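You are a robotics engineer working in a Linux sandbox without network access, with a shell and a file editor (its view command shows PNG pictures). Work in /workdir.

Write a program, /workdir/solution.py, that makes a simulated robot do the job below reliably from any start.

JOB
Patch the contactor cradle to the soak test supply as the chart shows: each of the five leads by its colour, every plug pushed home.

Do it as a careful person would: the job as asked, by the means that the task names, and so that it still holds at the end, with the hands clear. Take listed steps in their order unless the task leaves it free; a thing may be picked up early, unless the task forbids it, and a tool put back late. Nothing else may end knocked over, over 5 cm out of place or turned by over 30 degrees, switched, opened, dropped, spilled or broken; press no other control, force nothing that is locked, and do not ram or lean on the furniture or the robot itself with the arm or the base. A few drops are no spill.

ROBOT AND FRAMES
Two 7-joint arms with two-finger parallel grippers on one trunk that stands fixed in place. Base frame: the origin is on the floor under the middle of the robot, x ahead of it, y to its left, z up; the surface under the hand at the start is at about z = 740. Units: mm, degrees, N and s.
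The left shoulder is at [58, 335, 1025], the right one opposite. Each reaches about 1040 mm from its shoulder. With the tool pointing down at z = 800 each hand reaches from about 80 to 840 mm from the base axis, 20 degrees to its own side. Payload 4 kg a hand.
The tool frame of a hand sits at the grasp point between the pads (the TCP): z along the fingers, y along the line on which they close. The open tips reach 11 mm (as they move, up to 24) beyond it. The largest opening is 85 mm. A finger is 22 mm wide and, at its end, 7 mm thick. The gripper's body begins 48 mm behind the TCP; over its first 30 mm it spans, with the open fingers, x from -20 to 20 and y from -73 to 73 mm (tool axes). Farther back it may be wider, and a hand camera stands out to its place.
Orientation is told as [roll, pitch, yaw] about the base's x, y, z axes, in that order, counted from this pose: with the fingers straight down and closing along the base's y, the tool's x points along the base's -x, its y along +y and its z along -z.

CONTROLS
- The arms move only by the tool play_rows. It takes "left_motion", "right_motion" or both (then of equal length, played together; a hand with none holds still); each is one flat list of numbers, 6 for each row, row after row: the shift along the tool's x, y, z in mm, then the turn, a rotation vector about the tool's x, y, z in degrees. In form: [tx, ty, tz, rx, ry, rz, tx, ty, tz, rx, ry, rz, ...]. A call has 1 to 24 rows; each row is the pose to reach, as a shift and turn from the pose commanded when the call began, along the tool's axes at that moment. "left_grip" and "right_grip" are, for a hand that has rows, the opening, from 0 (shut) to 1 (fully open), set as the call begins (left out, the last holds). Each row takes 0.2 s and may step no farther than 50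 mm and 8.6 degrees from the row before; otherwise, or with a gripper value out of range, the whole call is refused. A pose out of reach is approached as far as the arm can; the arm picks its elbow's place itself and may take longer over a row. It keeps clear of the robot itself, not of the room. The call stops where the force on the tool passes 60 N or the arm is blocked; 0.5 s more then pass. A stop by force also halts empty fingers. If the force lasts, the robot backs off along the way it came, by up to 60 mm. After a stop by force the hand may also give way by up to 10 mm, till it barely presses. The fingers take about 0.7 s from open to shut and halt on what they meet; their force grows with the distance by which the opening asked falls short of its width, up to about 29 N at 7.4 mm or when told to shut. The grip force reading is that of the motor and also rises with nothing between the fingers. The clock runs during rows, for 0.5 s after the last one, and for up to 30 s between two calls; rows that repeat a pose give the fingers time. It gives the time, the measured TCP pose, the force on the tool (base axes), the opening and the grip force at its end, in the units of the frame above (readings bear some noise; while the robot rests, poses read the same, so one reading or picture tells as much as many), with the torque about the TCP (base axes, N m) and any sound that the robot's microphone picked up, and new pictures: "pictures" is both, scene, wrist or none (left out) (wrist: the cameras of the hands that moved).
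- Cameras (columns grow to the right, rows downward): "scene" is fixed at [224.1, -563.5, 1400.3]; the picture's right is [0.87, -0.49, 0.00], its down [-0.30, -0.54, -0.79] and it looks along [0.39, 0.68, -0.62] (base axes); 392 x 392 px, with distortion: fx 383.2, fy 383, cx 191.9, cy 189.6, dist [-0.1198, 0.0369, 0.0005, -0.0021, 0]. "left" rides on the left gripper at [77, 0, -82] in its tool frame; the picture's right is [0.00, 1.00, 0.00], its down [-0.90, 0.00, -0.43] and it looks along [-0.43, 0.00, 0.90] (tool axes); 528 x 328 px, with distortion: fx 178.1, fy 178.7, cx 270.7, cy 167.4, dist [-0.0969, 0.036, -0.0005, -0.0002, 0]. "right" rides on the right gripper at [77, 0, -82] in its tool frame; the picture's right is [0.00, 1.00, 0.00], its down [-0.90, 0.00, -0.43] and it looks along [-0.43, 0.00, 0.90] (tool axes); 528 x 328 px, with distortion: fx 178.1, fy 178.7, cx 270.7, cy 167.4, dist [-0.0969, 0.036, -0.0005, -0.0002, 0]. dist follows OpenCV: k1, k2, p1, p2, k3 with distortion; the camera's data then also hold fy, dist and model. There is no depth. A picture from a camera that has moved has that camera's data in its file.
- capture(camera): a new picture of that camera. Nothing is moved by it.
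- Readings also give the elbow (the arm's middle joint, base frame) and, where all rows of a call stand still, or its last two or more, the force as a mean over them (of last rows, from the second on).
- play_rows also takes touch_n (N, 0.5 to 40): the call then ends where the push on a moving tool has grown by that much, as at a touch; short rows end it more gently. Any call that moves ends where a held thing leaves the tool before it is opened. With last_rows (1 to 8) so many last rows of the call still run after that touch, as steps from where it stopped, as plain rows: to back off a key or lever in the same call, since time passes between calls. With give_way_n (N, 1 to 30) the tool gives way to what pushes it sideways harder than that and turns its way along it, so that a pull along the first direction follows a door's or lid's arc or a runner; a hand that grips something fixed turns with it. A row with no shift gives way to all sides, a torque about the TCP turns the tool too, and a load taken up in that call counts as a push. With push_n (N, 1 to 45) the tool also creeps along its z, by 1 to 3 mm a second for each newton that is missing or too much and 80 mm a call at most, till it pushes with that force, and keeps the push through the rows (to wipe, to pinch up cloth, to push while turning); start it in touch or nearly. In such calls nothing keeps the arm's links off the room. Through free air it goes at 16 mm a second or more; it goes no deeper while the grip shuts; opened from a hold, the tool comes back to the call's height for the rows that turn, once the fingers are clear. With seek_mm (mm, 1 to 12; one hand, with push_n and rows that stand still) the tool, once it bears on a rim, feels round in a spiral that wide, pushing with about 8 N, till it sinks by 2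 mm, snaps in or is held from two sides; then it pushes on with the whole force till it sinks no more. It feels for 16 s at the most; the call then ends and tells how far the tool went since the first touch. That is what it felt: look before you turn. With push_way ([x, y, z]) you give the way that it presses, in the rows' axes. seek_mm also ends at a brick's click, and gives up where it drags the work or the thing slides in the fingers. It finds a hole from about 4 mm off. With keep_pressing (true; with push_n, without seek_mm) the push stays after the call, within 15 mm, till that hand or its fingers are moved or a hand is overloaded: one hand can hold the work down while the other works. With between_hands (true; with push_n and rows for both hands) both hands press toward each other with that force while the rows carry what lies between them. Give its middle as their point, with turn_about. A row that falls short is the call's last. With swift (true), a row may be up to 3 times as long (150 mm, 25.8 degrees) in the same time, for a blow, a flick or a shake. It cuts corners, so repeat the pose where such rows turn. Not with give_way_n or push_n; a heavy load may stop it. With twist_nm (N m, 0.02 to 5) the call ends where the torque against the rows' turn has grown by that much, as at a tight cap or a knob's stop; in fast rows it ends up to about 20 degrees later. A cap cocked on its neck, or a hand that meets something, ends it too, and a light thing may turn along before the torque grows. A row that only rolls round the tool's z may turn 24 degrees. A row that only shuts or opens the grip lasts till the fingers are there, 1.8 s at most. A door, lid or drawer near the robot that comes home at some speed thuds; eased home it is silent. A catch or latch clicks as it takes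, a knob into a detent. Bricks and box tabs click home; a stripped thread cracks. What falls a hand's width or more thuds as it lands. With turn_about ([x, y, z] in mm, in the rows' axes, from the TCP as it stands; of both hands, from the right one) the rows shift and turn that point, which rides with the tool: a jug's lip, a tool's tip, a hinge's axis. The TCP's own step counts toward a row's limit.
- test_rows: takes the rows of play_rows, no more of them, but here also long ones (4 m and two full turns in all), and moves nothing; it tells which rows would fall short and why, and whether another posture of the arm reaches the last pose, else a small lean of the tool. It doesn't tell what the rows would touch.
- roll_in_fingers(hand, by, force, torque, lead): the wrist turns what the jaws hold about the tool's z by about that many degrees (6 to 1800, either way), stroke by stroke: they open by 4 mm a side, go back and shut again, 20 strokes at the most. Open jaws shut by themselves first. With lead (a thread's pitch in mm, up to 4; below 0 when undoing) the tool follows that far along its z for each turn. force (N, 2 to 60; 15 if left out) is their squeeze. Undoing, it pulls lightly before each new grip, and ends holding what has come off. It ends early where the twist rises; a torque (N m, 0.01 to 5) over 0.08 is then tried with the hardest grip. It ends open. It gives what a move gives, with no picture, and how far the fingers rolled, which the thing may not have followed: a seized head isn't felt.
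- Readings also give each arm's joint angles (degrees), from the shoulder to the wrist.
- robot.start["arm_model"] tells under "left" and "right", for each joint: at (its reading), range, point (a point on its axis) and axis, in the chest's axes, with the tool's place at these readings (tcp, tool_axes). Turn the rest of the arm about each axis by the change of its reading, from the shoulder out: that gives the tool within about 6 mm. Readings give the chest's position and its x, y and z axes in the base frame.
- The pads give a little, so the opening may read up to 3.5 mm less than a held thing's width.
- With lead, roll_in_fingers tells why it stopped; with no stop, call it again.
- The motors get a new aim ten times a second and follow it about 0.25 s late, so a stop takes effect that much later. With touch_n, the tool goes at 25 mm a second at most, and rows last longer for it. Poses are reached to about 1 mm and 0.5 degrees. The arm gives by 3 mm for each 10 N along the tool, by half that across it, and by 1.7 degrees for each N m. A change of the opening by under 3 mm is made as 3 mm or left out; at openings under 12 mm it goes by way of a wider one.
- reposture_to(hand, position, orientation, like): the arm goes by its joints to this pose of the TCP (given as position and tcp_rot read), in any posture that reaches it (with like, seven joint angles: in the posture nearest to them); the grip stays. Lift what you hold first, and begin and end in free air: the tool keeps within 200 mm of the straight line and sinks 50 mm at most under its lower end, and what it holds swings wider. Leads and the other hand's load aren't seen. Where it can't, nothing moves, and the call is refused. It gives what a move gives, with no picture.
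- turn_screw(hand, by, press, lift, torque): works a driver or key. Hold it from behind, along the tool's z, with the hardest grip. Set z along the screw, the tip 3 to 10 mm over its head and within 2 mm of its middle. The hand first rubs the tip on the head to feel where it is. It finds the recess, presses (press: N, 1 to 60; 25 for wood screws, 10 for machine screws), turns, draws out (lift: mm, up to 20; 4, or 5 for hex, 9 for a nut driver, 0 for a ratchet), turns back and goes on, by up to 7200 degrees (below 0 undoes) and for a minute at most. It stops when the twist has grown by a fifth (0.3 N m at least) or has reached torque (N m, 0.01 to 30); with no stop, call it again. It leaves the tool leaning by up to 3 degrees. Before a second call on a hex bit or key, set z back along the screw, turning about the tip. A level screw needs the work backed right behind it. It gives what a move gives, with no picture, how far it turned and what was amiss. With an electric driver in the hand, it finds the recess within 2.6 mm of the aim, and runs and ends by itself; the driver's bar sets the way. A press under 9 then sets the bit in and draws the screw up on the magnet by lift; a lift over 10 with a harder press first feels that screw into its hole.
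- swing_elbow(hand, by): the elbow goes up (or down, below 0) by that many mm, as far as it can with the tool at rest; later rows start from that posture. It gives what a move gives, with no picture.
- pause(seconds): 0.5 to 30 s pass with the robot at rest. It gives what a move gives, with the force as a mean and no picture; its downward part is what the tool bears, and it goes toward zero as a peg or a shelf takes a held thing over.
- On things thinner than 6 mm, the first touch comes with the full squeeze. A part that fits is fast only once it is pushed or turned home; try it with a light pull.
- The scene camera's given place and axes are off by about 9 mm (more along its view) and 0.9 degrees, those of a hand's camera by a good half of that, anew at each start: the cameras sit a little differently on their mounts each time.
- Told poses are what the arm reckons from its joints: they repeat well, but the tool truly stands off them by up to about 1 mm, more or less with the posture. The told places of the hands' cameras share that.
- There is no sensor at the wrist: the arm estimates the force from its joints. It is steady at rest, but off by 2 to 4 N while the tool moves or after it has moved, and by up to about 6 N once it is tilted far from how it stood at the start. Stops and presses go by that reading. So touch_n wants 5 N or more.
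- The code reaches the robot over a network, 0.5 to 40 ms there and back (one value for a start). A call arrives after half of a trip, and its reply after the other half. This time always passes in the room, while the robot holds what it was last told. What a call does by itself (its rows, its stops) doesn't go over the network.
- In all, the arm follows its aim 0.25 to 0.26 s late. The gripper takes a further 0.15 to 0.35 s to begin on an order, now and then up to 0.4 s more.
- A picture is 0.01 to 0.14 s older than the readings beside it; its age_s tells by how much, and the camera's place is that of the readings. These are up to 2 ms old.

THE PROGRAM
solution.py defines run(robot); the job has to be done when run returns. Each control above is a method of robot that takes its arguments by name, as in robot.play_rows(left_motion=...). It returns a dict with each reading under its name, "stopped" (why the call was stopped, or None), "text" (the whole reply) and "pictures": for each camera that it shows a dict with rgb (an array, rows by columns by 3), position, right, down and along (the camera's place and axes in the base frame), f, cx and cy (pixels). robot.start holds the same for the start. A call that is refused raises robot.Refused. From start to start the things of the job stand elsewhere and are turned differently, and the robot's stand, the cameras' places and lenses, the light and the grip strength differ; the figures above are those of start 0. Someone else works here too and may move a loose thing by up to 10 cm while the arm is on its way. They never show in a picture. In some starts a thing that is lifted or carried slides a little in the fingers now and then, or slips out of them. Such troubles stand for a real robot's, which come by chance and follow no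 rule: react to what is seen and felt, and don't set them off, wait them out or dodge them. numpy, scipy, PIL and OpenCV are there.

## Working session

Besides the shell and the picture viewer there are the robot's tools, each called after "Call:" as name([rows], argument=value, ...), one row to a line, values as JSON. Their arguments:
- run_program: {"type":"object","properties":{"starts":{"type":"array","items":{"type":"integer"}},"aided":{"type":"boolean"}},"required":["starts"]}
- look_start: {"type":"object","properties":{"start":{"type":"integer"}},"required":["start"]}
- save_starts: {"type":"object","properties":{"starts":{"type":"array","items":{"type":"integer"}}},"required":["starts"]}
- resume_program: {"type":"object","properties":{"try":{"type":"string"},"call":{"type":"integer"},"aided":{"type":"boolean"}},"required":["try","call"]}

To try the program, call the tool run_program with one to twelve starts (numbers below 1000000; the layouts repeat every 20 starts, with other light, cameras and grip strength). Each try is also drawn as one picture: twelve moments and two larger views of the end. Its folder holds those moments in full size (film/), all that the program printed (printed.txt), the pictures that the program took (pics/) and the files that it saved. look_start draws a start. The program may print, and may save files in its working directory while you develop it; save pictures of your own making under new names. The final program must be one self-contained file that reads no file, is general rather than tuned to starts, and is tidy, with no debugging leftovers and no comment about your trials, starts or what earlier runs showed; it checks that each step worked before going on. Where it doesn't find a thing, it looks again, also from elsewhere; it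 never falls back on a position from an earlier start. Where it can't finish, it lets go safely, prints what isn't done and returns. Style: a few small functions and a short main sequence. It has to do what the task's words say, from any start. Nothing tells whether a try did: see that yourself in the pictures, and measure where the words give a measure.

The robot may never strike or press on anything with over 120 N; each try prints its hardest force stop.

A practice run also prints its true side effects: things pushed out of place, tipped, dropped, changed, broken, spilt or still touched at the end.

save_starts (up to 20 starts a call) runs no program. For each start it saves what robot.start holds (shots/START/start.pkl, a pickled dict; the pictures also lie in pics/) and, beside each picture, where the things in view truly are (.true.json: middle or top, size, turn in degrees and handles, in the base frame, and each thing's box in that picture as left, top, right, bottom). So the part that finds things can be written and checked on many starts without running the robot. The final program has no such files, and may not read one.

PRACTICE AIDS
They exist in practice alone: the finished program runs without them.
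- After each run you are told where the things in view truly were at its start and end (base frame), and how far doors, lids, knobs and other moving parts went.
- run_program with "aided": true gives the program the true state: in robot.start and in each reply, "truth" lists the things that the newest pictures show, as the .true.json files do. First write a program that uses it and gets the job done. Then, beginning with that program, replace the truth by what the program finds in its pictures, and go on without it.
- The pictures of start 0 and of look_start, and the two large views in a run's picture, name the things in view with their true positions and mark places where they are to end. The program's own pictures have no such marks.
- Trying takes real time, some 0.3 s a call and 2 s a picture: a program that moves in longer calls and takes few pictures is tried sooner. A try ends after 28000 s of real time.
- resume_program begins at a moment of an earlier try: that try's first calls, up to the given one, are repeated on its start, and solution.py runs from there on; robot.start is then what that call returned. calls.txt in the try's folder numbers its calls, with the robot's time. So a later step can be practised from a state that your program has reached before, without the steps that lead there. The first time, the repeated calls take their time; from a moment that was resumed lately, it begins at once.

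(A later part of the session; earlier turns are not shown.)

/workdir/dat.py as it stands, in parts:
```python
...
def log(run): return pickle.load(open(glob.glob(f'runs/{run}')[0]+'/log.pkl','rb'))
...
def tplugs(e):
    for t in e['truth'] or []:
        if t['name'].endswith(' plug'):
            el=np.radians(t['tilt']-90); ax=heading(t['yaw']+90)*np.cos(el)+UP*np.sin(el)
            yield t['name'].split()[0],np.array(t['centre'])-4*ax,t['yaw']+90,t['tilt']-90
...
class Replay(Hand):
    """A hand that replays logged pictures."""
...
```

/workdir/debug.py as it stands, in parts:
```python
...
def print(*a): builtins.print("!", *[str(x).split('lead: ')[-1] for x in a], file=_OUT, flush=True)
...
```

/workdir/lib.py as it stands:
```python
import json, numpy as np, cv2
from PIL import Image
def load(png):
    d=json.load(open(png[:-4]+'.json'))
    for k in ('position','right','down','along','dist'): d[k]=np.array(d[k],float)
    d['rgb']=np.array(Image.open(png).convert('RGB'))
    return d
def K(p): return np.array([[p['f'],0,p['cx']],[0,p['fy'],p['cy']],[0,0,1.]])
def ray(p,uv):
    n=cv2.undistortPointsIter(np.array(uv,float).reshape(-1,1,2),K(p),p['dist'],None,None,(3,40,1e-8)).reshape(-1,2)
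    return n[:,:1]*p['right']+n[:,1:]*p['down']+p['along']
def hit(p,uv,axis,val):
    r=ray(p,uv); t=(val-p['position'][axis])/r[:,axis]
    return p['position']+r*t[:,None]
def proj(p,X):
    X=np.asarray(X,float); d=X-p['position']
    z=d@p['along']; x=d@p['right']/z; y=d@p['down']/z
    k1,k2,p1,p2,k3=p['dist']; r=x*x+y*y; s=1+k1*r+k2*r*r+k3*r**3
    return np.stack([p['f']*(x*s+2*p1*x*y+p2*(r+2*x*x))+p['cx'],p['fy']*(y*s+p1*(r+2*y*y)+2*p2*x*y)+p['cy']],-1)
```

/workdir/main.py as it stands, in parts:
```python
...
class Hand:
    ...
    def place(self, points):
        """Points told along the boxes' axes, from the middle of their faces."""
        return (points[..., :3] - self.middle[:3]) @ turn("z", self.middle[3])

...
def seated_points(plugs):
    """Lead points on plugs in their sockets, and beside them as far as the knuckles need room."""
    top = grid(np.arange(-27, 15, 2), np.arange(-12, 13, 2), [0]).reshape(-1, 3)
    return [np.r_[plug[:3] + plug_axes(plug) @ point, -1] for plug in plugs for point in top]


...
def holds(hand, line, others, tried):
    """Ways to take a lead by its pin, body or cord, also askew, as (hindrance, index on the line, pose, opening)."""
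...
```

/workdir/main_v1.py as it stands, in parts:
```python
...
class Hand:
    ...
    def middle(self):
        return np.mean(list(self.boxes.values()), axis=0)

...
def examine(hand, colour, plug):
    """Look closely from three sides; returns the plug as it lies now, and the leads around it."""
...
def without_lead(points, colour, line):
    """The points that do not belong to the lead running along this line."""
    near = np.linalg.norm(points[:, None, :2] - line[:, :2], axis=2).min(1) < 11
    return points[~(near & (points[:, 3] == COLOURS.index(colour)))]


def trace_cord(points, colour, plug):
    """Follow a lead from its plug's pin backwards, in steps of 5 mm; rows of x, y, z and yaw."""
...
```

Call:
run_program(starts=[40,60,32,24,42,45,49,53,56,41,47,59], aided=true)

```text
start 40: the program ran to its end; ended at 1145 s after 1019 calls; force stops 0; side effects: none; picture: runs/015_start40/film.png
truly, at the start (base frame, mm): brown lead middle [340.0, -3.0, 743.0]; brown plug middle [451.0, 64.0, 746.0], turned -69.0 degrees; brown plug middle [468.0, 19.0, 746.0], turned -69.0 degrees; black lead middle [325.0, -160.0, 744.0]; black plug middle [451.0, -127.0, 747.0], turned -86.0 degrees; black plug middle [455.0, -174.0, 746.0], turned -86.0 degrees; grey lead middle [482.0, 217.0, 744.0]; grey plug middle [571.0, 312.0, 746.0], turned -54.0 degrees; grey plug middle [599.0, 273.0, 746.0], turned -54.0 degrees; red lead middle [414.0, 161.0, 743.0]; red plug middle [540.0, 195.0, 747.0], turned -85.0 degrees; red plug middle [544.0, 147.0, 746.0], turned -85.0 degrees; blue lead middle [395.0, -96.0, 743.0]; blue plug middle [524.0, -45.0, 746.0], turned -77.0 degrees; blue plug middle [517.0, -96.0, 746.0], turned -76.0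 degrees; grease pen middle [610.0, -270.0, 795.0], turned -90.0 degrees
truly, at the end (base frame, mm): brown lead middle [474.0, 82.0, 760.0]; brown plug middle [581.0, 212.0, 778.0], turned -89.0 degrees; brown plug middle [582.0, -34.0, 778.0], turned -90.0 degrees; black lead middle [470.0, 52.0, 761.0]; black plug middle [582.0, 176.0, 777.0], turned -89.0 degrees; black plug middle [582.0, -70.0, 778.0], turned -90.0 degrees; grey lead middle [478.0, 123.0, 751.0]; grey plug middle [582.0, 140.0, 778.0], turned -90.0 degrees; grey plug middle [566.0, 227.0, 746.0], turned -42.0 degrees; red lead middle [458.0, 54.0, 755.0]; red plug middle [582.0, 104.0, 778.0], turned -90.0 degrees; red plug middle [582.0, 2.0, 778.0], turned -90.0 degrees; blue lead middle [465.0, -37.0, 759.0]; blue plug middle [582.0, 68.0, 778.0], turned -90.0 degrees; blue plug middle [582.0, -142.0, 778.0], turned -90.0 degrees; scrap tray middle [375.0, 410.0, 753.0], turned -90.0 degrees

start 60: the program ran to its end; ended at 618 s after 488 calls; force stops 0; side effects: none; picture: runs/015_start60/film.png
truly, at the start (base frame, mm): brown lead middle [340.0, -3.0, 743.0]; brown plug middle [451.0, 64.0, 746.0], turned -69.0 degrees; brown plug middle [468.0, 19.0, 746.0], turned -69.0 degrees; black lead middle [325.0, -160.0, 744.0]; black plug middle [451.0, -127.0, 747.0], turned -86.0 degrees; black plug middle [455.0, -174.0, 746.0], turned -86.0 degrees; grey lead middle [481.0, 217.0, 744.0]; grey plug middle [570.0, 313.0, 746.0], turned -54.0 degrees; grey plug middle [599.0, 274.0, 746.0], turned -54.0 degrees; red lead middle [414.0, 162.0, 743.0]; red plug middle [540.0, 195.0, 747.0], turned -85.0 degrees; red plug middle [544.0, 148.0, 746.0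], turned -85.0 degrees; blue lead middle [395.0, -96.0, 743.0]; blue plug middle [524.0, -45.0, 746.0], turned -77.0 degrees; blue plug middle [517.0, -95.0, 746.0], turned -76.0 degrees; black thumb nut middle [440.0, 539.0, 855.0], turned -90.0 degrees
truly, at the end (base frame, mm): brown lead middle [476.0, 70.0, 762.0]; brown plug middle [582.0, 212.0, 778.0], turned -89.0 degrees; brown plug middle [582.0, -34.0, 778.0], turned -90.0 degrees; black lead middle [473.0, 40.0, 762.0]; black plug middle [582.0, 176.0, 778.0], turned -90.0 degrees; black plug middle [582.0, -70.0, 778.0], turned -90.0 degrees; grey lead middle [476.0, 32.0, 764.0]; grey plug middle [582.0, -106.0, 778.0], turned -90.0 degrees; grey plug middle [582.0, 140.0, 778.0], turned -90.0 degrees; red lead middle [457.0, 50.0, 756.0]; red plug middle [582.0, 104.0, 778.0], turned -90.0 degrees; red plug middle [582.0, 2.0, 778.0], turned -90.0 degrees; blue lead middle [465.0, -39.0, 759.0]; blue plug middle [582.0, 68.0, 778.0], turned -90.0 degrees; blue plug middle [582.0, -142.0, 778.0], turned -90.0 degrees; arc cover middle [440.0, 590.0, 841.0], turned -90.0 degrees

start 32: the program ran to its end; ended at 590 s after 459 calls; force stops 0; side effects: none; picture: runs/015_start32/film.png
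truly, at the start (base frame, mm): brown lead middle [406.0, -18.0, 743.0]; brown plug middle [537.0, -13.0, 746.0], turned -96.0 degrees; brown plug middle [529.0, -60.0, 746.0], turned -99.0 degrees; black lead middle [365.0, -205.0, 743.0]; black plug middle [495.0, -205.0, 746.0], turned -101.0 degrees; black plug middle [486.0, -253.0, 746.0], turned -101.0 degrees; grey lead middle [363.0, 171.0, 743.0]; grey plug middle [485.0, 218.0, 746.0], turned -79.0 degrees; grey plug middle [494.0, 171.0, 746.0], turned -79.0 degrees; red lead middle [363.0, 33.0, 744.0]; red plug middle [477.0, 92.0, 746.0], turned -70.0 degrees; red plug middle [494.0, 50.0, 746.0], turned -75.0 degrees; blue lead middle [393.0, -92.0, 743.0]; blue plug middle [523.0, -100.0, 746.0], turned -104.0 degrees; blue plug middle [511.0, -147.0, 746.0], turned -104.0 degrees; scrap tray middle [375.0, 360.0, 753.0], turned -90.0 degrees
truly, at the end (base frame, mm): brown lead middle [471.0, 40.0, 760.0]; brown plug middle [582.0, 162.0, 778.0], turned -90.0 degrees; brown plug middle [582.0, -84.0, 778.0], turned -90.0 degrees; black lead middle [470.0, 2.0, 762.0]; black plug middle [582.0, 126.0, 778.0], turned -90.0 degrees; black plug middle [582.0, -120.0, 778.0], turned -90.0 degrees; grey lead middle [484.0, -31.0, 775.0]; grey plug middle [582.0, -156.0, 778.0], turned -90.0 degrees; grey plug middle [582.0, 90.0, 778.0], turned -90.0 degrees; red lead middle [458.0, -1.0, 755.0]; red plug middle [582.0, 54.0, 778.0], turned -90.0 degrees; red plug middle [582.0, -48.0, 778.0], turned -90.0 degrees; blue lead middle [465.0, -86.0, 759.0]; blue plug middle [582.0, 18.0, 778.0], turned -90.0 degrees; blue plug middle [582.0, -192.0, 778.0], turned -90.0 degrees; cleaning caddy middle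 [425.0, -420.0, 759.0], turned -90.0 degrees

start 24: the program ran to its end; ended at 697 s after 550 calls; force stops 0; side effects: none; picture: runs/015_start24/film.png
truly, at the start (base frame, mm): brown lead middle [300.0, -40.0, 744.0]; brown plug middle [408.0, 56.0, 746.0], turned -58.0 degrees; brown plug middle [403.0, 2.0, 746.0], turned -45.0 degrees; black lead middle [340.0, -180.0, 743.0]; black plug middle [461.0, -132.0, 746.0], turned -79.0 degrees; black plug middle [470.0, -179.0, 746.0], turned -79.0 degrees; grey lead middle [341.0, 307.0, 743.0]; grey plug middle [472.0, 307.0, 746.0], turned -108.0 degrees; grey plug middle [458.0, 262.0, 746.0], turned -108.0 degrees; red lead middle [358.0, 198.0, 743.0]; red plug middle [487.0, 180.0, 746.0], turned -109.0 degrees; red plug middle [471.0, 134.0, 746.0], turned -109.0 degrees; blue lead middle [365.0, -85.0, 744.0]; blue plug middle [492.0, -68.0, 746.0], turned -91.0 degrees; blue plug middle [494.0, -95.0, 746.0], turned -86.0 degrees; black thumb nut middle [390.0, 539.0, 855.0], turned -90.0 degrees
truly, at the end (base frame, mm): brown lead middle [421.0, 85.0, 761.0]; brown plug middle [532.0, 212.0, 778.0], turned -90.0 degrees; brown plug middle [532.0, -34.0, 778.0], turned -90.0 degrees; black lead middle [421.0, 53.0, 761.0]; black plug middle [532.0, 176.0, 778.0], turned -90.0 degrees; black plug middle [532.0, -70.0, 778.0], turned -90.0 degrees; grey lead middle [435.0, 22.0, 771.0]; grey plug middle [532.0, -106.0, 778.0], turned -90.0 degrees; grey plug middle [532.0, 140.0, 778.0], turned -90.0 degrees; red lead middle [408.0, 58.0, 754.0]; red plug middle [532.0, 104.0, 778.0], turned -90.0 degrees; red plug middle [532.0, 2.0, 778.0], turned -90.0 degrees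; blue lead middle [440.0, -9.0, 781.0]; blue plug middle [532.0, 68.0, 778.0], turned 90.0 degrees; blue plug middle [532.0, -142.0, 778.0], turned -74.0 degrees; black thumb nut middle [390.0, 539.0, 855.0], turned -90.0 degrees

start 42: the program ran to its end; ended at 594 s after 451 calls; force stops 0; side effects: none; picture: runs/015_start42/film.png
truly, at the start (base frame, mm): brown lead middle [449.0, 42.0, 743.0]; brown plug middle [575.0, 9.0, 746.0], turned -115.0 degrees; brown plug middle [555.0, -34.0, 746.0], turned -115.0 degrees; black lead middle [389.0, -215.0, 743.0]; black plug middle [519.0, -203.0, 746.0], turned -95.0 degrees; black plug middle [514.0, -251.0, 746.0], turned -95.0 degrees; grey lead middle [496.0, 214.0, 743.0]; grey plug middle [610.0, 279.0, 746.0], turned -71.0 degrees; grey plug middle [625.0, 233.0, 746.0], turned -71.0 degrees; red lead middle [429.0, 151.0, 744.0]; red plug middle [554.0, 189.0, 747.0], turned -86.0 degrees; red plug middle [558.0, 142.0, 746.0], turned -85.0 degrees; blue lead middle [432.0, -40.0, 743.0]; blue plug middle [549.0, -98.0, 746.0], turned -128.0 degrees; blue plug middle [520.0, -136.0, 746.0], turned -128.0 degrees; scrap tray middle [425.0, 360.0, 753.0], turned -90.0 degrees
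truly, at the end (base frame, mm): brown lead middle [523.0, 37.0, 756.0]; brown plug middle [632.0, 162.0, 778.0], turned -90.0 degrees; brown plug middle [632.0, -84.0, 778.0], turned -90.0 degrees; black lead middle [520.0, 3.0, 763.0]; black plug middle [632.0, 126.0, 778.0], turned -90.0 degrees; black plug middle [632.0, -120.0, 778.0], turned -90.0 degrees; grey lead middle [533.0, -31.0, 772.0]; grey plug middle [632.0, -156.0, 778.0], turned -90.0 degrees; grey plug middle [632.0, 90.0, 778.0], turned -90.0 degrees; red lead middle [507.0, 4.0, 757.0]; red plug middle [632.0, 54.0, 778.0], turned -90.0 degrees; red plug middle [632.0, -48.0, 778.0], turned -90.0 degrees; blue lead middle [515.0, -83.0, 759.0]; blue plug middle [632.0, 18.0, 778.0], turned -90.0 degrees; blue plug middle [632.0, -192.0, 778.0], turned -90.0 degrees; black thumb nut middle [490.0, 489.0, 855.0], turned -90.0 degrees

start 45: the program ran to its end; ended at 561 s after 442 calls; force stops 0; side effects: none; picture: runs/015_start45/film.png
truly, at the start (base frame, mm): brown lead middle [395.0, -101.0, 743.0]; brown plug middle [522.0, -71.0, 746.0], turned -87.0 degrees; brown plug middle [524.0, -119.0, 746.0], turned -87.0 degrees; black lead middle [382.0, -317.0, 744.0]; black plug middle [510.0, -301.0, 746.0], turned -91.0 degrees; black plug middle [510.0, -349.0, 746.0], turned -96.0 degrees; grey lead middle [468.0, 153.0, 743.0]; grey plug middle [598.0, 138.0, 746.0], turned -110.0 degrees; grey plug middle [582.0, 93.0, 746.0], turned -110.0 degrees; red lead middle [452.0, -31.0, 743.0]; red plug middle [574.0, 12.0, 746.0], turned -81.0 degrees; red plug middle [582.0, -35.0, 746.0], turned -81.0 degrees; blue lead middle [437.0, -251.0, 743.0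]; blue plug middle [550.0, -185.0, 746.0], turned -70.0 degrees; blue plug middle [566.0, -231.0, 746.0], turned -68.0 degrees; grease pen middle [660.0, -420.0, 795.0], turned -90.0 degrees
truly, at the end (base frame, mm): brown lead middle [521.0, -60.0, 760.0]; brown plug middle [632.0, 62.0, 778.0], turned -90.0 degrees; brown plug middle [632.0, -184.0, 778.0], turned -90.0 degrees; black lead middle [520.0, -97.0, 763.0]; black plug middle [632.0, 26.0, 778.0], turned -90.0 degrees; black plug middle [632.0, -220.0, 778.0], turned -90.0 degrees; grey lead middle [535.0, -130.0, 775.0]; grey plug middle [632.0, -256.0, 778.0], turned -90.0 degrees; grey plug middle [632.0, -10.0, 778.0], turned -90.0 degrees; red lead middle [508.0, -102.0, 756.0]; red plug middle [632.0, -46.0, 778.0], turned -90.0 degrees; red plug middle [632.0, -148.0, 778.0], turned -90.0 degrees; blue lead middle [515.0, -185.0, 760.0]; blue plug middle [632.0, -82.0, 778.0], turned -90.0 degrees; blue plug middle [632.0, -292.0, 778.0], turned -90.0 degrees; arc cover middle [490.0, 440.0, 841.0], turned -90.0 degrees

start 49: the program ran to its end; ended at 625 s after 488 calls; force stops 0; side effects: none; picture: runs/015_start49/film.png
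truly, at the start (base frame, mm): brown lead middle [415.0, -82.0, 743.0]; brown plug middle [542.0, -53.0, 746.0], turned -88.0 degrees; brown plug middle [543.0, -101.0, 746.0], turned -88.0 degrees; black lead middle [316.0, -170.0, 743.0]; black plug middle [446.0, -169.0, 746.0], turned -100.0 degrees; black plug middle [437.0, -216.0, 746.0], turned -100.0 degrees; grey lead middle [343.0, 135.0, 743.0]; grey plug middle [469.0, 167.0, 746.0], turned -86.0 degrees; grey plug middle [472.0, 119.0, 746.0], turned -86.0 degrees; red lead middle [370.0, 17.0, 743.0]; red plug middle [486.0, 77.0, 746.0], turned -73.0 degrees; red plug middle [500.0, 31.0, 746.0], turned -73.0 degrees; blue lead middle [420.0, -206.0, 747.0]; blue plug middle [543.0, -171.0, 746.0], turned -85.0 degrees; blue plug middle [548.0, -219.0, 746.0], turned -85.0 degrees; grease pen middle [610.0, -370.0, 795.0], turned -90.0 degrees
truly, at the end (base frame, mm): brown lead middle [473.0, -19.0, 761.0]; brown plug middle [582.0, 112.0, 778.0], turned -90.0 degrees; brown plug middle [582.0, -134.0, 778.0], turned -90.0 degrees; black lead middle [470.0, -48.0, 762.0]; black plug middle [582.0, 76.0, 778.0], turned -90.0 degrees; black plug middle [582.0, -170.0, 778.0], turned -90.0 degrees; grey lead middle [479.0, -78.0, 771.0]; grey plug middle [582.0, -206.0, 778.0], turned -90.0 degrees; grey plug middle [582.0, 40.0, 778.0], turned -90.0 degrees; red lead middle [458.0, -51.0, 755.0]; red plug middle [582.0, 4.0, 778.0], turned -90.0 degrees; red plug middle [582.0, -98.0, 778.0], turned -90.0 degrees; blue lead middle [473.0, -108.0, 767.0]; blue plug middle [582.0, -32.0, 778.0], turned -90.0 degrees; blue plug middle [582.0, -242.0, 778.0], turned -90.0 degrees; black thumb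 nut middle [440.0, 439.0, 855.0], turned -90.0 degrees

start 53: the program ran to its end; ended at 829 s after 664 calls; force stops 0; side effects: none; picture: runs/015_start53/film.png
truly, at the start (base frame, mm): brown lead middle [473.0, 60.0, 744.0]; brown plug middle [590.0, 9.0, 746.0], turned -127.0 degrees; brown plug middle [566.0, -34.0, 746.0], turned -124.0 degrees; black lead middle [407.0, -272.0, 743.0]; black plug middle [512.0, -203.0, 746.0], turned -59.0 degrees; black plug middle [537.0, -244.0, 746.0], turned -59.0 degrees; grey lead middle [425.0, 184.0, 743.0]; grey plug middle [553.0, 210.0, 746.0], turned -89.0 degrees; grey plug middle [554.0, 162.0, 746.0], turned -90.0 degrees; red lead middle [437.0, 125.0, 745.0]; red plug middle [551.0, 138.0, 747.0], turned -110.0 degrees; red plug middle [573.0, 69.0, 747.0], turned -99.0 degrees; blue lead middle [453.0, -97.0, 743.0]; blue plug middle [583.0, -90.0, 746.0], turned -98.0 degrees; blue plug middle [576.0, -137.0, 746.0], turned -98.0 degrees; black thumb nut middle [490.0, 489.0, 855.0], turned -90.0 degrees
truly, at the end (base frame, mm): brown lead middle [526.0, 34.0, 756.0]; brown plug middle [632.0, 162.0, 778.0], turned -90.0 degrees; brown plug middle [632.0, -84.0, 778.0], turned -90.0 degrees; black lead middle [521.0, 7.0, 761.0]; black plug middle [632.0, 126.0, 778.0], turned -90.0 degrees; black plug middle [632.0, -120.0, 778.0], turned -90.0 degrees; grey lead middle [534.0, -32.0, 774.0]; grey plug middle [632.0, -156.0, 778.0], turned -90.0 degrees; grey plug middle [632.0, 90.0, 778.0], turned -90.0 degrees; red lead middle [518.0, -8.0, 756.0]; red plug middle [632.0, -48.0, 778.0], turned -90.0 degrees; red plug middle [632.0, 54.0, 778.0], turned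 -90.0 degrees; blue lead middle [515.0, -86.0, 759.0]; blue plug middle [632.0, 18.0, 778.0], turned -90.0 degrees; blue plug middle [632.0, -192.0, 778.0], turned -90.0 degrees; black thumb nut middle [490.0, 489.0, 855.0], turned -90.0 degrees

start 56: the program ran to its end; ended at 722 s after 576 calls; force stops 0; side effects: none; picture: runs/015_start56/film.png
truly, at the start (base frame, mm): brown lead middle [412.0, 80.0, 743.0]; brown plug middle [538.0, 112.0, 746.0], turned -86.0 degrees; brown plug middle [541.0, 64.0, 746.0], turned -86.0 degrees; black lead middle [379.0, -157.0, 743.0]; black plug middle [490.0, -102.0, 747.0], turned -80.0 degrees; black plug middle [511.0, -137.0, 746.0], turned -73.0 degrees; grey lead middle [406.0, 262.0, 744.0]; grey plug middle [521.0, 304.0, 746.0], turned -81.0 degrees; grey plug middle [541.0, 267.0, 746.0], turned -87.0 degrees; red lead middle [405.0, 229.0, 745.0]; red plug middle [544.0, 207.0, 746.0], turned -104.0 degrees; red plug middle [504.0, 165.0, 746.0], turned -104.0 degrees; blue lead middle [420.0, -77.0, 744.0]; blue plug middle [522.0, 7.0, 746.0], turned -62.0 degrees; blue plug middle [541.0, -37.0, 746.0], turned -60.0 degrees; black thumb nut middle [440.0, 589.0, 855.0], turned -90.0 degrees
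truly, at the end (base frame, mm): brown lead middle [473.0, 141.0, 762.0]; brown plug middle [582.0, 262.0, 778.0], turned -90.0 degrees; brown plug middle [582.0, 16.0, 778.0], turned -90.0 degrees; black lead middle [472.0, 94.0, 763.0]; black plug middle [582.0, 226.0, 778.0], turned -90.0 degrees; black plug middle [582.0, -20.0, 778.0], turned -90.0 degrees; grey lead middle [471.0, 73.0, 767.0]; grey plug middle [582.0, -56.0, 778.0], turned -90.0 degrees; grey plug middle [582.0, 190.0, 778.0], turned -90.0 degrees; red lead middle [461.0, 107.0, 756.0]; red plug middle [582.0, 154.0, 778.0], turned -90.0 degrees; red plug middle [582.0, 52.0, 778.0], turned -90.0 degrees; blue lead middle [466.0, 10.0, 759.0]; blue plug middle [582.0, 118.0, 778.0], turned -90.0 degrees; blue plug middle [582.0, -92.0, 778.0], turned -90.0 degrees; scrap tray middle [375.0, 460.0, 753.0], turned -90.0 degrees

start 41: the program ran to its end; ended at 573 s after 453 calls; force stops 0; side effects: none; picture: runs/015_start41/film.png
truly, at the start (base frame, mm): brown lead middle [347.0, -37.0, 743.0]; brown plug middle [467.0, 11.0, 746.0], turned -79.0 degrees; brown plug middle [477.0, -36.0, 746.0], turned -79.0 degrees; black lead middle [354.0, -242.0, 743.0]; black plug middle [471.0, -184.0, 746.0], turned -74.0 degrees; black plug middle [484.0, -230.0, 746.0], turned -74.0 degrees; grey lead middle [315.0, 242.0, 743.0]; grey plug middle [444.0, 223.0, 746.0], turned -109.0 degrees; grey plug middle [428.0, 177.0, 746.0], turned -109.0 degrees; red lead middle [353.0, 127.0, 743.0]; red plug middle [482.0, 107.0, 746.0], turned -109.0 degrees; red plug middle [466.0, 62.0, 746.0], turned -109.0 degrees; blue lead middle [355.0, -129.0, 743.0]; blue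 plug middle [481.0, -95.0, 746.0], turned -85.0 degrees; blue plug middle [485.0, -143.0, 746.0], turned -85.0 degrees; burnt coil middle [445.0, 380.0, 757.0], turned -84.0 degrees
truly, at the end (base frame, mm): brown lead middle [421.0, 42.0, 760.0]; brown plug middle [532.0, 162.0, 778.0], turned -90.0 degrees; brown plug middle [532.0, -84.0, 778.0], turned -90.0 degrees; black lead middle [420.0, 1.0, 762.0]; black plug middle [532.0, 126.0, 778.0], turned -90.0 degrees; black plug middle [532.0, -120.0, 778.0], turned -90.0 degrees; grey lead middle [433.0, -31.0, 774.0]; grey plug middle [532.0, -156.0, 778.0], turned -90.0 degrees; grey plug middle [532.0, 90.0, 778.0], turned -90.0 degrees; red lead middle [408.0, 0.0, 755.0]; red plug middle [532.0, 54.0, 778.0], turned -90.0 degrees; red plug middle [532.0, -48.0, 778.0], turned -90.0 degrees; blue lead middle [416.0, -81.0, 758.0]; blue plug middle [532.0, 18.0, 778.0], turned -90.0 degrees; blue plug middle [532.0, -192.0, 778.0], turned -90.0 degrees; black thumb nut middle [390.0, 489.0, 855.0], turned -90.0 degrees

start 47: the program ran to its end; ended at 580 s after 467 calls; force stops 0; side effects: none; picture: runs/015_start47/film.png
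truly, at the start (base frame, mm): brown lead middle [399.0, 42.0, 743.0]; brown plug middle [526.0, 45.0, 746.0], turned -99.0 degrees; brown plug middle [524.0, -3.0, 746.0], turned -101.0 degrees; black lead middle [388.0, -178.0, 743.0]; black plug middle [517.0, -160.0, 746.0], turned -93.0 degrees; black plug middle [514.0, -208.0, 746.0], turned -93.0 degrees; grey lead middle [383.0, 236.0, 743.0]; grey plug middle [498.0, 297.0, 746.0], turned -73.0 degrees; grey plug middle [513.0, 251.0, 746.0], turned -73.0 degrees; red lead middle [403.0, 135.0, 743.0]; red plug middle [530.0, 167.0, 746.0], turned -82.0 degrees; red plug middle [531.0, 123.0, 746.0], turned -86.0 degrees; blue lead middle [415.0, -75.0, 743.0]; blue plug middle [544.0, -56.0, 746.0], turned -92.0 degrees; blue plug middle [542.0, -104.0, 746.0], turned -92.0 degrees; burnt coil middle [495.0, 430.0, 757.0], turned -84.0 degrees
truly, at the end (base frame, mm): brown lead middle [471.0, 88.0, 760.0]; brown plug middle [582.0, 212.0, 778.0], turned -90.0 degrees; brown plug middle [582.0, -34.0, 778.0], turned -90.0 degrees; black lead middle [471.0, 54.0, 760.0]; black plug middle [582.0, 176.0, 778.0], turned -90.0 degrees; black plug middle [582.0, -70.0, 778.0], turned -90.0 degrees; grey lead middle [484.0, 18.0, 775.0]; grey plug middle [582.0, -106.0, 778.0], turned -90.0 degrees; grey plug middle [582.0, 140.0, 778.0], turned -90.0 degrees; red lead middle [458.0, 61.0, 755.0]; red plug middle [582.0, 104.0, 778.0], turned -90.0 degrees; red plug middle [582.0, 2.0, 778.0], turned -90.0 degrees; blue lead middle [465.0, -38.0, 760.0]; blue plug middle [582.0, 68.0, 778.0], turned -90.0 degrees; blue plug middle [582.0, -142.0, 778.0], turned -90.0 degrees; arc cover middle [440.0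, 590.0, 841.0], turned -90.0 degrees

start 59: the program ran to its end; ended at 590 s after 471 calls; force stops 0; side effects: none; picture: runs/015_start59/film.png
truly, at the start (base frame, mm): brown lead middle [354.0, -34.0, 743.0]; brown plug middle [469.0, 26.0, 746.0], turned -73.0 degrees; brown plug middle [483.0, -19.0, 746.0], turned -73.0 degrees; black lead middle [348.0, -230.0, 743.0]; black plug middle [476.0, -207.0, 746.0], turned -90.0 degrees; black plug middle [476.0, -255.0, 746.0], turned -90.0 degrees; grey lead middle [431.0, 260.0, 743.0]; grey plug middle [561.0, 273.0, 746.0], turned -98.0 degrees; grey plug middle [555.0, 225.0, 746.0], turned -98.0 degrees; red lead middle [306.0, 96.0, 743.0]; red plug middle [434.0, 121.0, 746.0], turned -90.0 degrees; red plug middle [434.0, 73.0, 746.0], turned -90.0 degrees; blue lead middle [362.0, -137.0, 743.0]; blue plug middle [486.0, -97.0, 746.0], turned -83.0 degrees; blue plug middle [492.0, -145.0, 746.0], turned -83.0 degrees; burnt coil middle [445.0, 380.0, 757.0], turned -84.0 degrees
truly, at the end (base frame, mm): brown lead middle [420.0, 41.0, 761.0]; brown plug middle [532.0, 162.0, 778.0], turned -90.0 degrees; brown plug middle [532.0, -84.0, 778.0], turned -90.0 degrees; black lead middle [421.0, 4.0, 761.0]; black plug middle [532.0, 126.0, 778.0], turned -90.0 degrees; black plug middle [532.0, -120.0, 778.0], turned -90.0 degrees; grey lead middle [434.0, -30.0, 775.0]; grey plug middle [532.0, -156.0, 778.0], turned -90.0 degrees; grey plug middle [532.0, 90.0, 778.0], turned -90.0 degrees; red lead middle [408.0, 10.0, 756.0]; red plug middle [532.0, 54.0, 778.0], turned -90.0 degrees; red plug middle [532.0, -48.0, 778.0], turned -90.0 degrees; blue lead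 middle [415.0, -87.0, 760.0]; blue plug middle [532.0, 18.0, 778.0], turned -90.0 degrees; blue plug middle [532.0, -192.0, 778.0], turned -90.0 degrees; black thumb nut middle [390.0, 489.0, 855.0], turned -90.0 degrees
```

```bash
cd /workdir && cp main.py main_v5.py; python show.py '015_start*' | cut -c1-330
```

```text
== 015_start24 END 697.1 cpu 34
  E red l p45 c162 [-40 156 0 24 0] [0 -1 0 0] | G 38/38[-6 3] | T tug i12 [-17 -24]
  E blue r p58 c216 [-61 -146 0 -45 0] [-2 0 0 0] | G 25/30 slide[-30 0] | T tug i13 [-28 9]
  E blue r p63 c235 [-90 -137 0 -49 0] [-2 0 0 0] | G 0/0[0 0] | I [-2 0 0 0] | P 17.4s[0.2 -0.6] | C A2 6.5 [-1 1 0 0] | P 27.6[0.3 -4.5] | T pressed | C A2 6.2 [-1 1 -1 1] | P 27.1[0.2 -3.9] | T pressed | C A2 4.2 [-1 1 -1 1]
  E blue r p75 c310 [-22 -182 2 -46 -1] [-1 1 -2 0] m377 | G 1000/1000[0 0] | T tug i22 [-69 -7] | ! NOTTHERE
== 015_start32 END 590.4 cpu 27
== 015_start40 END 1145.0 cpu 80
  E grey l p85 c345 [-13 218 0 52 0] [-1 0 0 0] | G 1000/1000[0 0] | T tug i1 [7 49]
  E grey l p98 c399 [-40 203 0 60 0] [-1 0 0 0] | G 1000/1000[0 0] | S 405 tug touch [5 -2 -5] | T tug i12 [-2 -2]
  E grey l p103 c418 [-34 194 0 54 0] [-1 0 0 0] | G 1000/1000[0 0] | S 424 tug touch [3 -3 -3] | T tug i12 [-5 4]
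  E grey l p108 c437 [-33 191 0 52 0] [-1 0 0 0] | G 1000/1000[0 0] | S 440 go_down touch [0 0 0] | S 443 tug touch [1 -3 -1] | T tug i12 [-8 7]
  E grey l p113 c456 [-41 196 0 57 0] [-2 0 0 0] | G 155/155[-3 3] | S 462 tug touch [2 -2 -4] | T tug i13 [-3 6]
  E grey l p118 c475 [-39 197 0 55 0] [-1 0 0 0] | G 159/159[-6 3] | S 481 tug touch [4 -2 -2] | T tug i15 [-8 8]
  E grey l p123 c494 [-45 203 0 53 0] [-1 0 0 0] | G 63/63[3 3] | S 500 tug touch [4 -7 -5] | T tug i11 [5 -8]
  E grey l p128 c513 [-34 193 0 50 0] [-1 0 0 0] | G 1000/1000[0 0] | S 519 tug touch [4 1 -4] | T tug i12 [-4 3]
  E grey l p133 c532 [-37 195 0 54 0] [-2 0 0 0] | G 1000/1000[0 0] | S 538 tug touch [-2 -2 -2] | T tug i10 [0 -1] | C 5 None
  E grey l p158 c594 [-30 189 0 47 0] [-2 0 0 0] | G 1000/1000[0 0] | S 597 go_down touch [-1 0 0] | ! INWAY
  E grey l p163 c609 [-30 190 0 47 0] [-2 0 0 0] | G 1000/1000[0 0] | S 612 go_down touch [0 0 1] | ! INWAY | ! NOTTHERE
  E grey l p175 c640 [-30 189 0 47 0] [-2 0 0 0] | G 1000/1000[0 0] | S 643 go_down touch [-1 -1 1] | ! INWAY | ! NOTTHERE
  E grey l p189 c675 [-30 189 0 47 0] [-2 0 0 0] | G 1000/1000[0 0] | S 678 go_down touch [-1 0 -2] | ! INWAY | ! NOTTHERE x4 | C 5 None
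  E grey l p248 c809 [-30 189 0 47 0] [-2 0 0 0] | G 1000/1000[0 0] | S 812 go_down touch [0 0 1] | ! INWAY
  E grey l p253 c824 [-30 189 0 48 0] [-1 0 0 0] | G 1000/1000[0 0] | S 827 go_down touch [1 -2 1] | ! INWAY
  E grey l p258 c839 [-30 189 0 48 0] [-2 0 0 0] | G 1000/1000[0 0] | S 842 go_down touch [0 0 0] | ! INWAY | ! NOTTHERE x2
  E grey l p279 c890 [-30 189 0 47 0] [-2 0 0 0] | G 1000/1000[0 0] | S 893 go_down touch [0 0 1] | ! INWAY | ! NOTTHERE x4 | C 5 None | ! Not done: the grey lead is not home in socket 5.
== 015_start41 END 573.3 cpu 27
== 015_start42 END 593.8 cpu 27
  E brown l p29 c95 [-66 27 0 9 0] [-1 0 0 0] | G 0/0[0 0] | I [-1 1 0 0] | P 17.0s[0.0 -0.1] | C L1 -2.6 [0 0 0 0]
  E black l p69 c274 [-131 -187 0 -5 0] [0 1 0 0] | G 0/0[0 0] | I [0 1 0 0] | P 16.6s[0.4 0.3] | C L2 -2.8 [0 0 0 0]
  E grey l p93 c379 [-37 291 0 26 0] [1 1 0 0] | G 0/0[0 0] | I [0 0 0 0] | P 15.8s[-0.1 -0.1] | C L2 -2.7 [0 0 0 0]
== 015_start45 END 561.5 cpu 27
== 015_start47 END 580.3 cpu 30
  E blue l p61 c233 [-47 -87 0 7 0] [-1 0 0 0] | G 32/32[-6 0] | T tug i13 [-24 -18]
== 015_start49 END 625.4 cpu 29
  E red r p45 c164 [-109 143 0 38 0] [-1 1 0 0] | G 18/44 slide[0 -26] | T tug i0 [19 -24]
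  E black l p74 c289 [-152 -103 0 -12 0] [-1 0 0 0] | G 3/6 slide[0 14] | S 298 insert touch [2 -6 -1] | ! the plug has slipped or its lead has caught
== 015_start53 END 828.7 cpu 48
  E red l p37 c129 [-50 162 -1 16 7] [-1 0 1 -3] m333 | G 33/39 slide[-30 -26] | S 135 tug touch [1 1 1] | T tug i30 [-5 -5]
  E red l p42 c148 [-52 161 -1 23 5] [-1 0 2 0] | G 15/39 slide[0 -38] | S 153 go_down touch [0 -1 3] | ! INWAY
  E red l p47 c165 [-93 178 4 -173 -9] [-6 -2 -5 0] m1117 | G 35/43 slide[0 -14] | S 168 go_down touch [-2 0 5] | ! INWAY
  E red l p52 c180 [-93 178 4 -173 -9] [-6 -2 -5 0] m1119 | G 40/43 slide[0 -14] | S 183 go_down touch [-2 0 4] | ! INWAY
  E red l p57 c195 [-93 178 3 -173 -11] [-6 -2 -4 0] m1125 | G 32/38 slide[0 -14] | S 198 go_down touch [0 -1 1] | ! INWAY
  E red l p62 c210 [-90 178 4 15 5] [-4 2 -4 0] m929 | G 16/39 slide[-45 0] | I [-1 1 -6 -5] | P -0.1 | P 0.2 | P 0.1 x3 | P -0.2 | P 0.0 | P 16.7s[-0.6 2.6]
  E red l p70 c287 [-58 164 0 37 0] [-2 1 0 -3] | G 8/43 slide[0 -26] | ! NOTCLOSED plug alone
  E red l p75 c305 [-84 175 0 62 0] [-2 2 2 -5] m384 | G 8/42 slide[-15 26] | S 311 tug touch [0 3 2] | T tug i20 [25 -29]
  E red l p80 c324 [-67 149 0 61 0] [-1 1 0 -4] | G 17/53 slide[0 -26] | T tug i27 [-7 -50]
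  E grey l p125 c526 [-79 210 0 13 0] [-1 0 0 0] | G 13/13[3 3] | S 529 go_down touch [-2 0 3] | ! INWAY
  E grey l p130 c541 [-79 210 0 13 0] [-1 0 0 0] | G 16/16[3 3] | T tug i14 [-20 -22]
== 015_start56 END 722.5 cpu 42
  E black l p69 c269 [-81 -179 0 -28 0] [0 2 0 0] | G 7/33 slide[0 38] | ! NOTCLOSED plug alone
  E black l p76 c291 [-93 -229 0 -33 0] [0 1 0 0] m407 | G 10/55 slide[-45 0] | T tug i13 [-30 1]
  E black r p89 c347 [-116 -152 0 -62 0] [0 1 0 0] | G 14/44 slide[0 26] | T tug i16 [10 49]
  E grey l p102 c402 [-60 177 0 40 0] [0 1 0 0] | G 27/31 slide[-15 38] | S 408 tug touch [0 -1 0] | T tug i10 [-25 31]
  E grey l p107 c421 [-86 207 0 53 0] [0 0 0 0] | G 7/7[3 3] | S 424 go_down touch [0 0 0] | ! INWAY
  E grey l p112 c436 [-86 207 0 53 0] [0 0 -1 0] | G 6/6[3 3] | S 439 go_down touch [-1 -1 -1] | ! INWAY
  E grey l p119 c455 [-86 207 0 53 0] [0 0 0 0] | G 7/7[3 3] | S 458 go_down touch [-1 -1 1] | ! INWAY
== 015_start59 END 589.6 cpu 29
  E grey l p85 c347 [6 241 0 -8 0] [1 -1 0 0] | G 1000/1000[0 0] | T tug i13 [-30 1]
== 015_start60 END 618.0 cpu 31
  E red l p45 c163 [-58 165 0 15 0] [0 1 0 0] | G 16/45 slide[0 -26] | T tug i11 [-8 -29]
  E grey l p90 c364 [-14 214 0 53 0] [0 1 0 0] | G 1000/1000[0 0] | T tug i0 [-71 54]
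  E grey l p95 c383 [-74 261 0 78 0] [0 0 0 0] | G 1/1[0 0] | S 386 go_down touch [-2 -1 1] | I [-1 1 -1 0] | P 17.1s[0.0 -0.2]
  E grey l p103 c418 [-102 245 0 72 0] [0 1 0 0] | G 0/0[0 0] | I [1 0 1 0] | P 16.2s[-0.2 -0.1] | C 1 2.9 [0 0 0 0]
```

```bash
cd /workdir && grep -E "^[A-Z!]" runs/015_start40/log.txt | sed -n '/E grey/,$p' | head -16 | cut -c1-150; cat ex.py; cat sheet.py; cat dat.py
```

```text
E grey l p85 c345 [-13 218 0 52 0] [-1 0 -0 0]
G 1000/1000[-0 0]
T tug i1 [7 49]
E grey l p90 c364 [-46 253 0 51 0] [-1 -0 -0 0]
G 7/7[-6 0]
I [-0 -1 -1 0]
P 16.9s[0.2 -0.8]
C L3 -2.0 [-1 -1 0 1]
E grey l p98 c399 [-40 203 0 60 0] [-1 -0 -0 0]
G 1000/1000[-0 0]
S 405 tug the force on the tool ch [5 -2 -5]
T tug i12 [-2 -2]
E grey l p103 c418 [-34 194 0 54 0] [-1 0 -0 0]
G 1000/1000[0 0]
S 424 tug the force on the tool ch [3 -3 -3]
T tug i12 [-5 4]
# ex.py run colour:pic ... -> examine views, top-down, with the chosen way in (yellow/cyan) and the tug (green)
from dat import *
import sys,time
ims=[]
for a in sys.argv[1:]:
    if ':' not in a: L=log(a); continue
    c,i=a.split(':')[:2]; i=int(i); vs=[V(e) for e in L[i:i+3]]; h=Replay(L,i)
    P=L[i]['pose'][:3]/2+L[i+2]['pose'][:3]/2+[12,0,0]
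    if h.place(P)[0]>-30: P[0]+=15
    try: plug,m,pts=examine(h,c,P); F=True
    except Trouble: plug=np.r_[P,0,0]; pts=lead_points(vs,h,plug); F=False
    K=.8; G=grid(plug[0]+np.arange(70,-130,-K),plug[1]+np.arange(96,-96,-K),[748.])[:,:,0]
    im=np.nan_to_num(vs[1].sample(vs[1].rgb,G)).clip(0,255).astype(np.uint8).copy(); b=np.full_like(im,255)
    px=lambda p:(int((G[0,0,1]-p[1])/K),int((G[0,0,0]-p[0])/K))
    for p in pts[np.argsort(pts[:,2])]:
        cv2.circle(b,px(p),(2 if p[2]>752 else 1),PAL[int(p[3])].tolist(),-1)
    if F:
        seat=[np.r_[x[1],h.middle[3],0] for e in L[i:i+1] for x in tplugs(e) if x[1][2]>770]
        line=trace_cord(pts,c,plug); others=np.vstack([without_lead(pts,c,line),*seated_points(seat)])
        for p in line: cv2.circle(b,px(p),1,(255,0,255),-1)
        for s in seat: cv2.polylines(b,[np.array([px(s[:2]+[x,y]) for x,y in((-25,-6),(15,-6),(15,6),(-25,6))])],True,(128,128,128),1)
        w=list(ways_in(h,plug,others)); cost,e,q=min(w,key=lambda x:x[0]); R=[(e,(0,200,255),19),(q,(255,200,0),19)]
        t=time.time()
        try:
            po,op,go=plan_tug(h,line,others,[]); R+=[(po,(0,200,0),op/2+7)]
            for k in (im,b): cv2.arrowedLine(k,px(po),px(go),(0,200,0),1)
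        except Trouble as e: print(e)
        for r,col,hw in R:
            tip=r[:3]+tool_axes(r)@[0,0,24]
            for k in (im,b): cv2.polylines(k,[np.array([px(tip+turn('z',r[5])@[x,y,0]) for x,y in((-12,-hw),(12,-hw),(12,hw),(-12,hw))])],True,col,1)
        print(a,'m%.0f'%m,round(cost,1),'%.1fs'%(time.time()-t),end='; ')
    cv2.putText(im,a,(4,16),0,0.55,(0,255,0),2); ims+=[im,b]
save(ims,6)
import sys,pickle,cv2,numpy as np
from PIL import Image
# sheet.py run scale cols selector...   selector: tag or index or a-b
L=pickle.load(open(sys.argv[1]+'/log.pkl','rb')); s=float(sys.argv[2]); cols=int(sys.argv[3])
idx=[]
for a in sys.argv[4:]:
    if a[0].isdigit():
        r=[int(x) for x in a.split('-')]; idx+=range(r[0],min(r[-1]+1,len(L)))
    else: idx+=[i for i,e in enumerate(L) if e['tag']==a]
ims=[]
for i in idx:
    im=cv2.resize(L[i]['pic']['rgb'],None,fx=s,fy=s,interpolation=cv2.INTER_CUBIC)[::-1,::-1].copy()
    im=im[int(45*s):].copy()
    cv2.putText(im,f"{i} {L[i]['tag']}",(4,16),0,0.55,(0,255,0),2); ims.append(im)
while len(ims)%cols: ims.append(ims[0]*0)
Image.fromarray(np.vstack([np.hstack(ims[i:i+cols]) for i in range(0,len(ims),cols)])).save('v/a.png')
import pickle,glob,json,numpy as np,cv2
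from main import *
import main
from PIL import Image
np.set_printoptions(precision=2,suppress=True,linewidth=200)
def log(run): return pickle.load(open(glob.glob(f'runs/{run}')[0]+'/log.pkl','rb'))
def V(e): return View(e['pic'],e['mount'],e['bench'],e['pose'])
def tplugs(e):
    for t in e['truth'] or []:
        if t['name'].endswith(' plug'):
            el=np.radians(t['tilt']-90); ax=heading(t['yaw']+90)*np.cos(el)+UP*np.sin(el)
            yield t['name'].split()[0],np.array(t['centre'])-4*ax,t['yaw']+90,t['tilt']-90
PAL=np.array([[170,90,20],[255,0,0],[0,80,255],[0,0,0],[0,200,120]],np.float32)
def paint(s): return np.clip(255*(1-s.sum(-1,keepdims=True)).clip(0,1)+s@PAL,0,255).astype(np.uint8)
class Replay(Hand):
    """A hand that replays logged pictures."""
    def __init__(s,L,i):
        s.L,s.i=L,i; e=L[i]; s.name=e['hand']; s.side=1 if s.name=='left' else -1
        s.mount,s.bench,s.boxes=e['mount'],e['bench'],e['boxes']; s.views=[]
    def look(s,*a,**k):
        s.e=s.L[s.i]; s.i+=1; v=View(s.e['pic'],s.mount,s.bench,s.e['pose']); s.views.append(v); return v
    @property
    def pose(s): return s.e['pose']
def save(ims,cols):
    while len(ims)%cols: ims.append(ims[0]*0)
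    Image.fromarray(np.vstack([np.hstack(ims[i:i+cols]) for i in range(0,len(ims),cols)]).astype(np.uint8)).save('v/a.png')
```

```bash
cd /workdir && python ex.py 015_start40 grey:85 grey:90 grey:98 grey:103 grey:123 grey:158 && cp v/a.png v/b.png && python sheet.py runs/015_start40 1.3 2 86 91 99 159
```

```text
grey:85 m73 1000.0 0.7s; grey:90 m154 7.0 0.8s; grey:98 m106 1000.0 0.7s; grey:103 m120 1000.0 0.7s; grey:123 m101 62.2 0.7s; grey:158 m120 1000.0 0.7s; 
```

View /workdir/v/b.png

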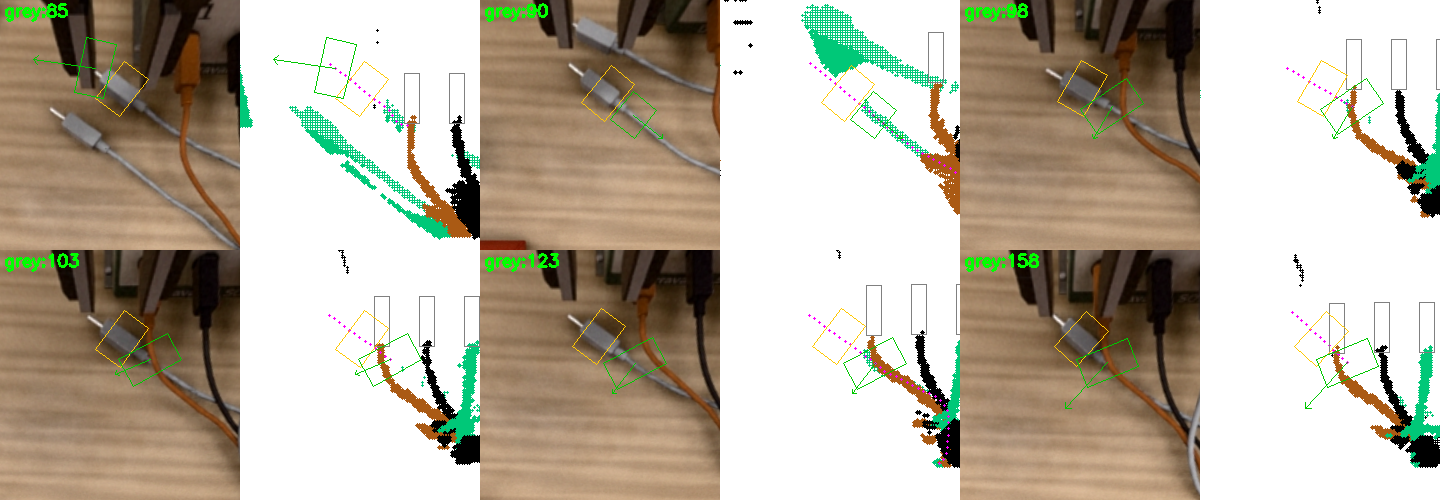

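View /workdir/v/a.png

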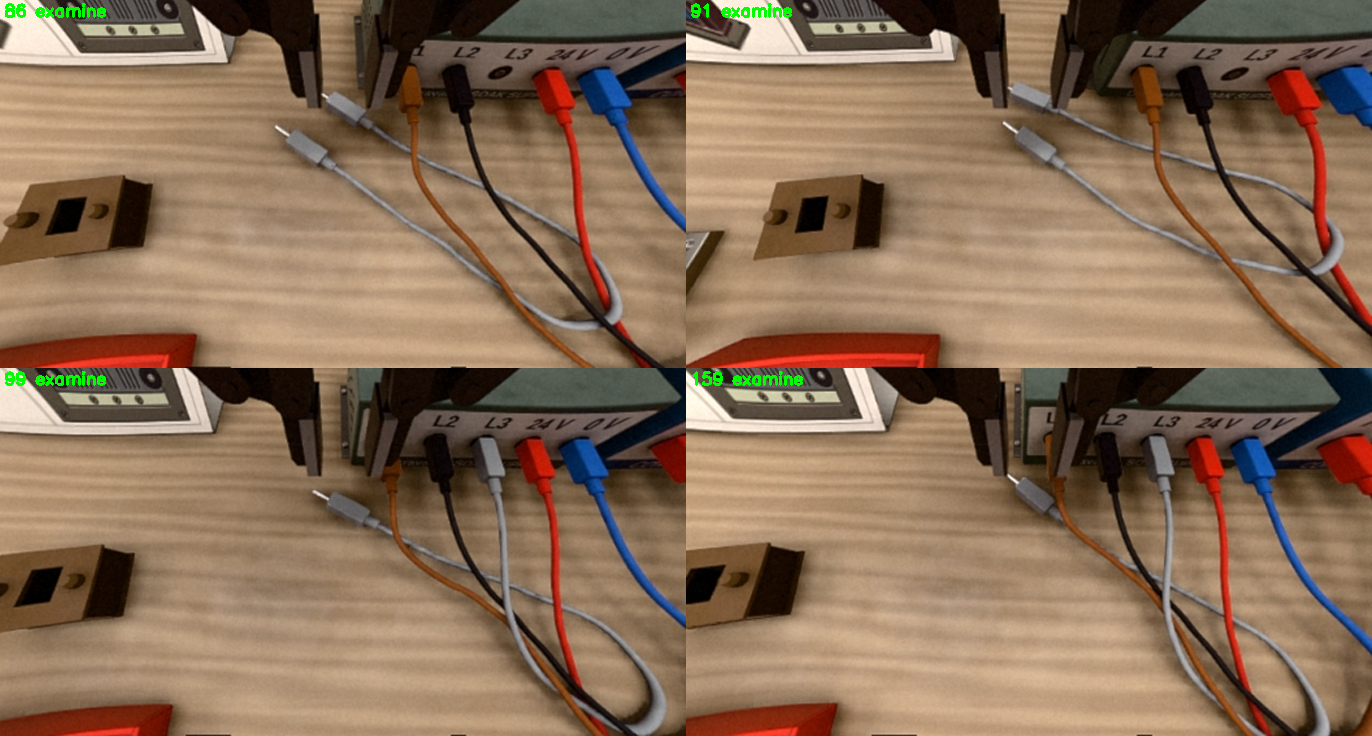

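```bash
cd /workdir && cat > t17.py <<'E'
from dat import *
import sys
def case(run,c,i):
    L=log(run); h=Replay(L,i)
    P=L[i]['pose'][:3]/2+L[i+2]['pose'][:3]/2+[12,0,0]
    if h.place(P)[0]>-30: P[0]+=15
    plug,m,pts=examine(h,c,P)
    seat=[np.r_[x[1],h.middle[3],0] for e in L[i:i+1] for x in tplugs(e) if x[1][2]>770]
    line=trace_cord(pts,c,plug); others=np.vstack([without_lead(pts,c,line),*seated_points(seat)])
    return h,plug,line,others
if __name__=='__main__':
  for i in (98,103,123,158):
    h,plug,line,others=case('015_start40','grey',i)
    print(i,h.place(plug),plug[3],{k:h.place(v) for k,v in h.boxes.items()})
    H=list(holds(h,line,others,[]))
    print(' '.join(f'i{x[1]}/{x[2][5]:.0f}:{x[0]:.0f}' for x in H if x[0]<1000))
E
python t17.py; grep -n "GRIPPER" -r lib.py core.py main_v1.py | head -5
```

```text
98 [-40.07 203.04 -31.44] 59.515687327174334 {'supply': array([ -0.05, 104.89,   0.05]), 'cradle': array([   0.05, -104.89,   -0.05])}
i11/35:107 i12/35:83
103 [-34.32 193.8  -31.44] 53.61097501765704 {'supply': array([ -0.05, 104.89,   0.05]), 'cradle': array([   0.05, -104.89,   -0.05])}
i11/29:132 i12/29:118
123 [-44.54 203.24 -31.44] 53.37632082909638 {'supply': array([ -0.05, 104.89,   0.05]), 'cradle': array([   0.05, -104.89,   -0.05])}
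i7/28:114 i8/28:116 i9/28:110 i10/28:94 i11/53:93 i11/28:69 i12/53:65 i12/78:132 i12/28:54 i13/53:60 i13/78:111 i13/28:48 i14/53:54 i14/78:86 i14/28:53 i15/49:50 i15/74:68 i15/24:58 i16/61:50 i16/86:63 i16/36:64 i17/65:54 i17/90:65 i17/40:77 i18/65:65 i18/90:66 i18/40:88 i19/65:76 i19/90:88 i19/40:97 i20/61:91 i20/86:118 i20/36:100 i21/61:109 i21/86:140 i21/36:102 i22/61:126 i22/86:168 i22/36:113 i23/65:144 i23/90:193 i23/40:133 i24/65:168 i24/90:212 i24/40:154 i25/53:176 i25/78:227 i25/28:164 i26/37:170 i26/62:214 i26/12:155 i27/33:172 i27/58:210 i27/8:176 i28/9:176 i28/34:194 i28/-16:235 i29/1:217 i29/26:213 i29/-24:301 i30/-3:273 i30/22:240 i30/-28:360 i31/-3:306 i31/22:270 i31/-28:408 i32/-3:332 i32/22:312 i32/-28:430 i33/-7:322 i33/18:353 i33/-32:390 i34/-3:290 i34/22:343 i34/-28:306 i35/-27:190 i35/-2:243 i35/128:183 i36/129:88 i36/-26:115 i36/104:116
158 [-30.06 189.49 -31.44] 47.36699292589259 {'supply': array([ -0.05, 104.89,   0.05]), 'cradle': array([   0.05, -104.89,   -0.05])}
i10/22:177 i11/22:162 i12/22:147
main_v1.py:27:GRIPPER = np.array([(i * x, j * y, z) for i, j in product((-1, 0, 1), repeat=2) for x, y, z in (
main_v1.py:475:    if in_boxes(hand.boxes, pose[:3] + GRIPPER @ tool_axes(pose).T, margin=3).any():
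```

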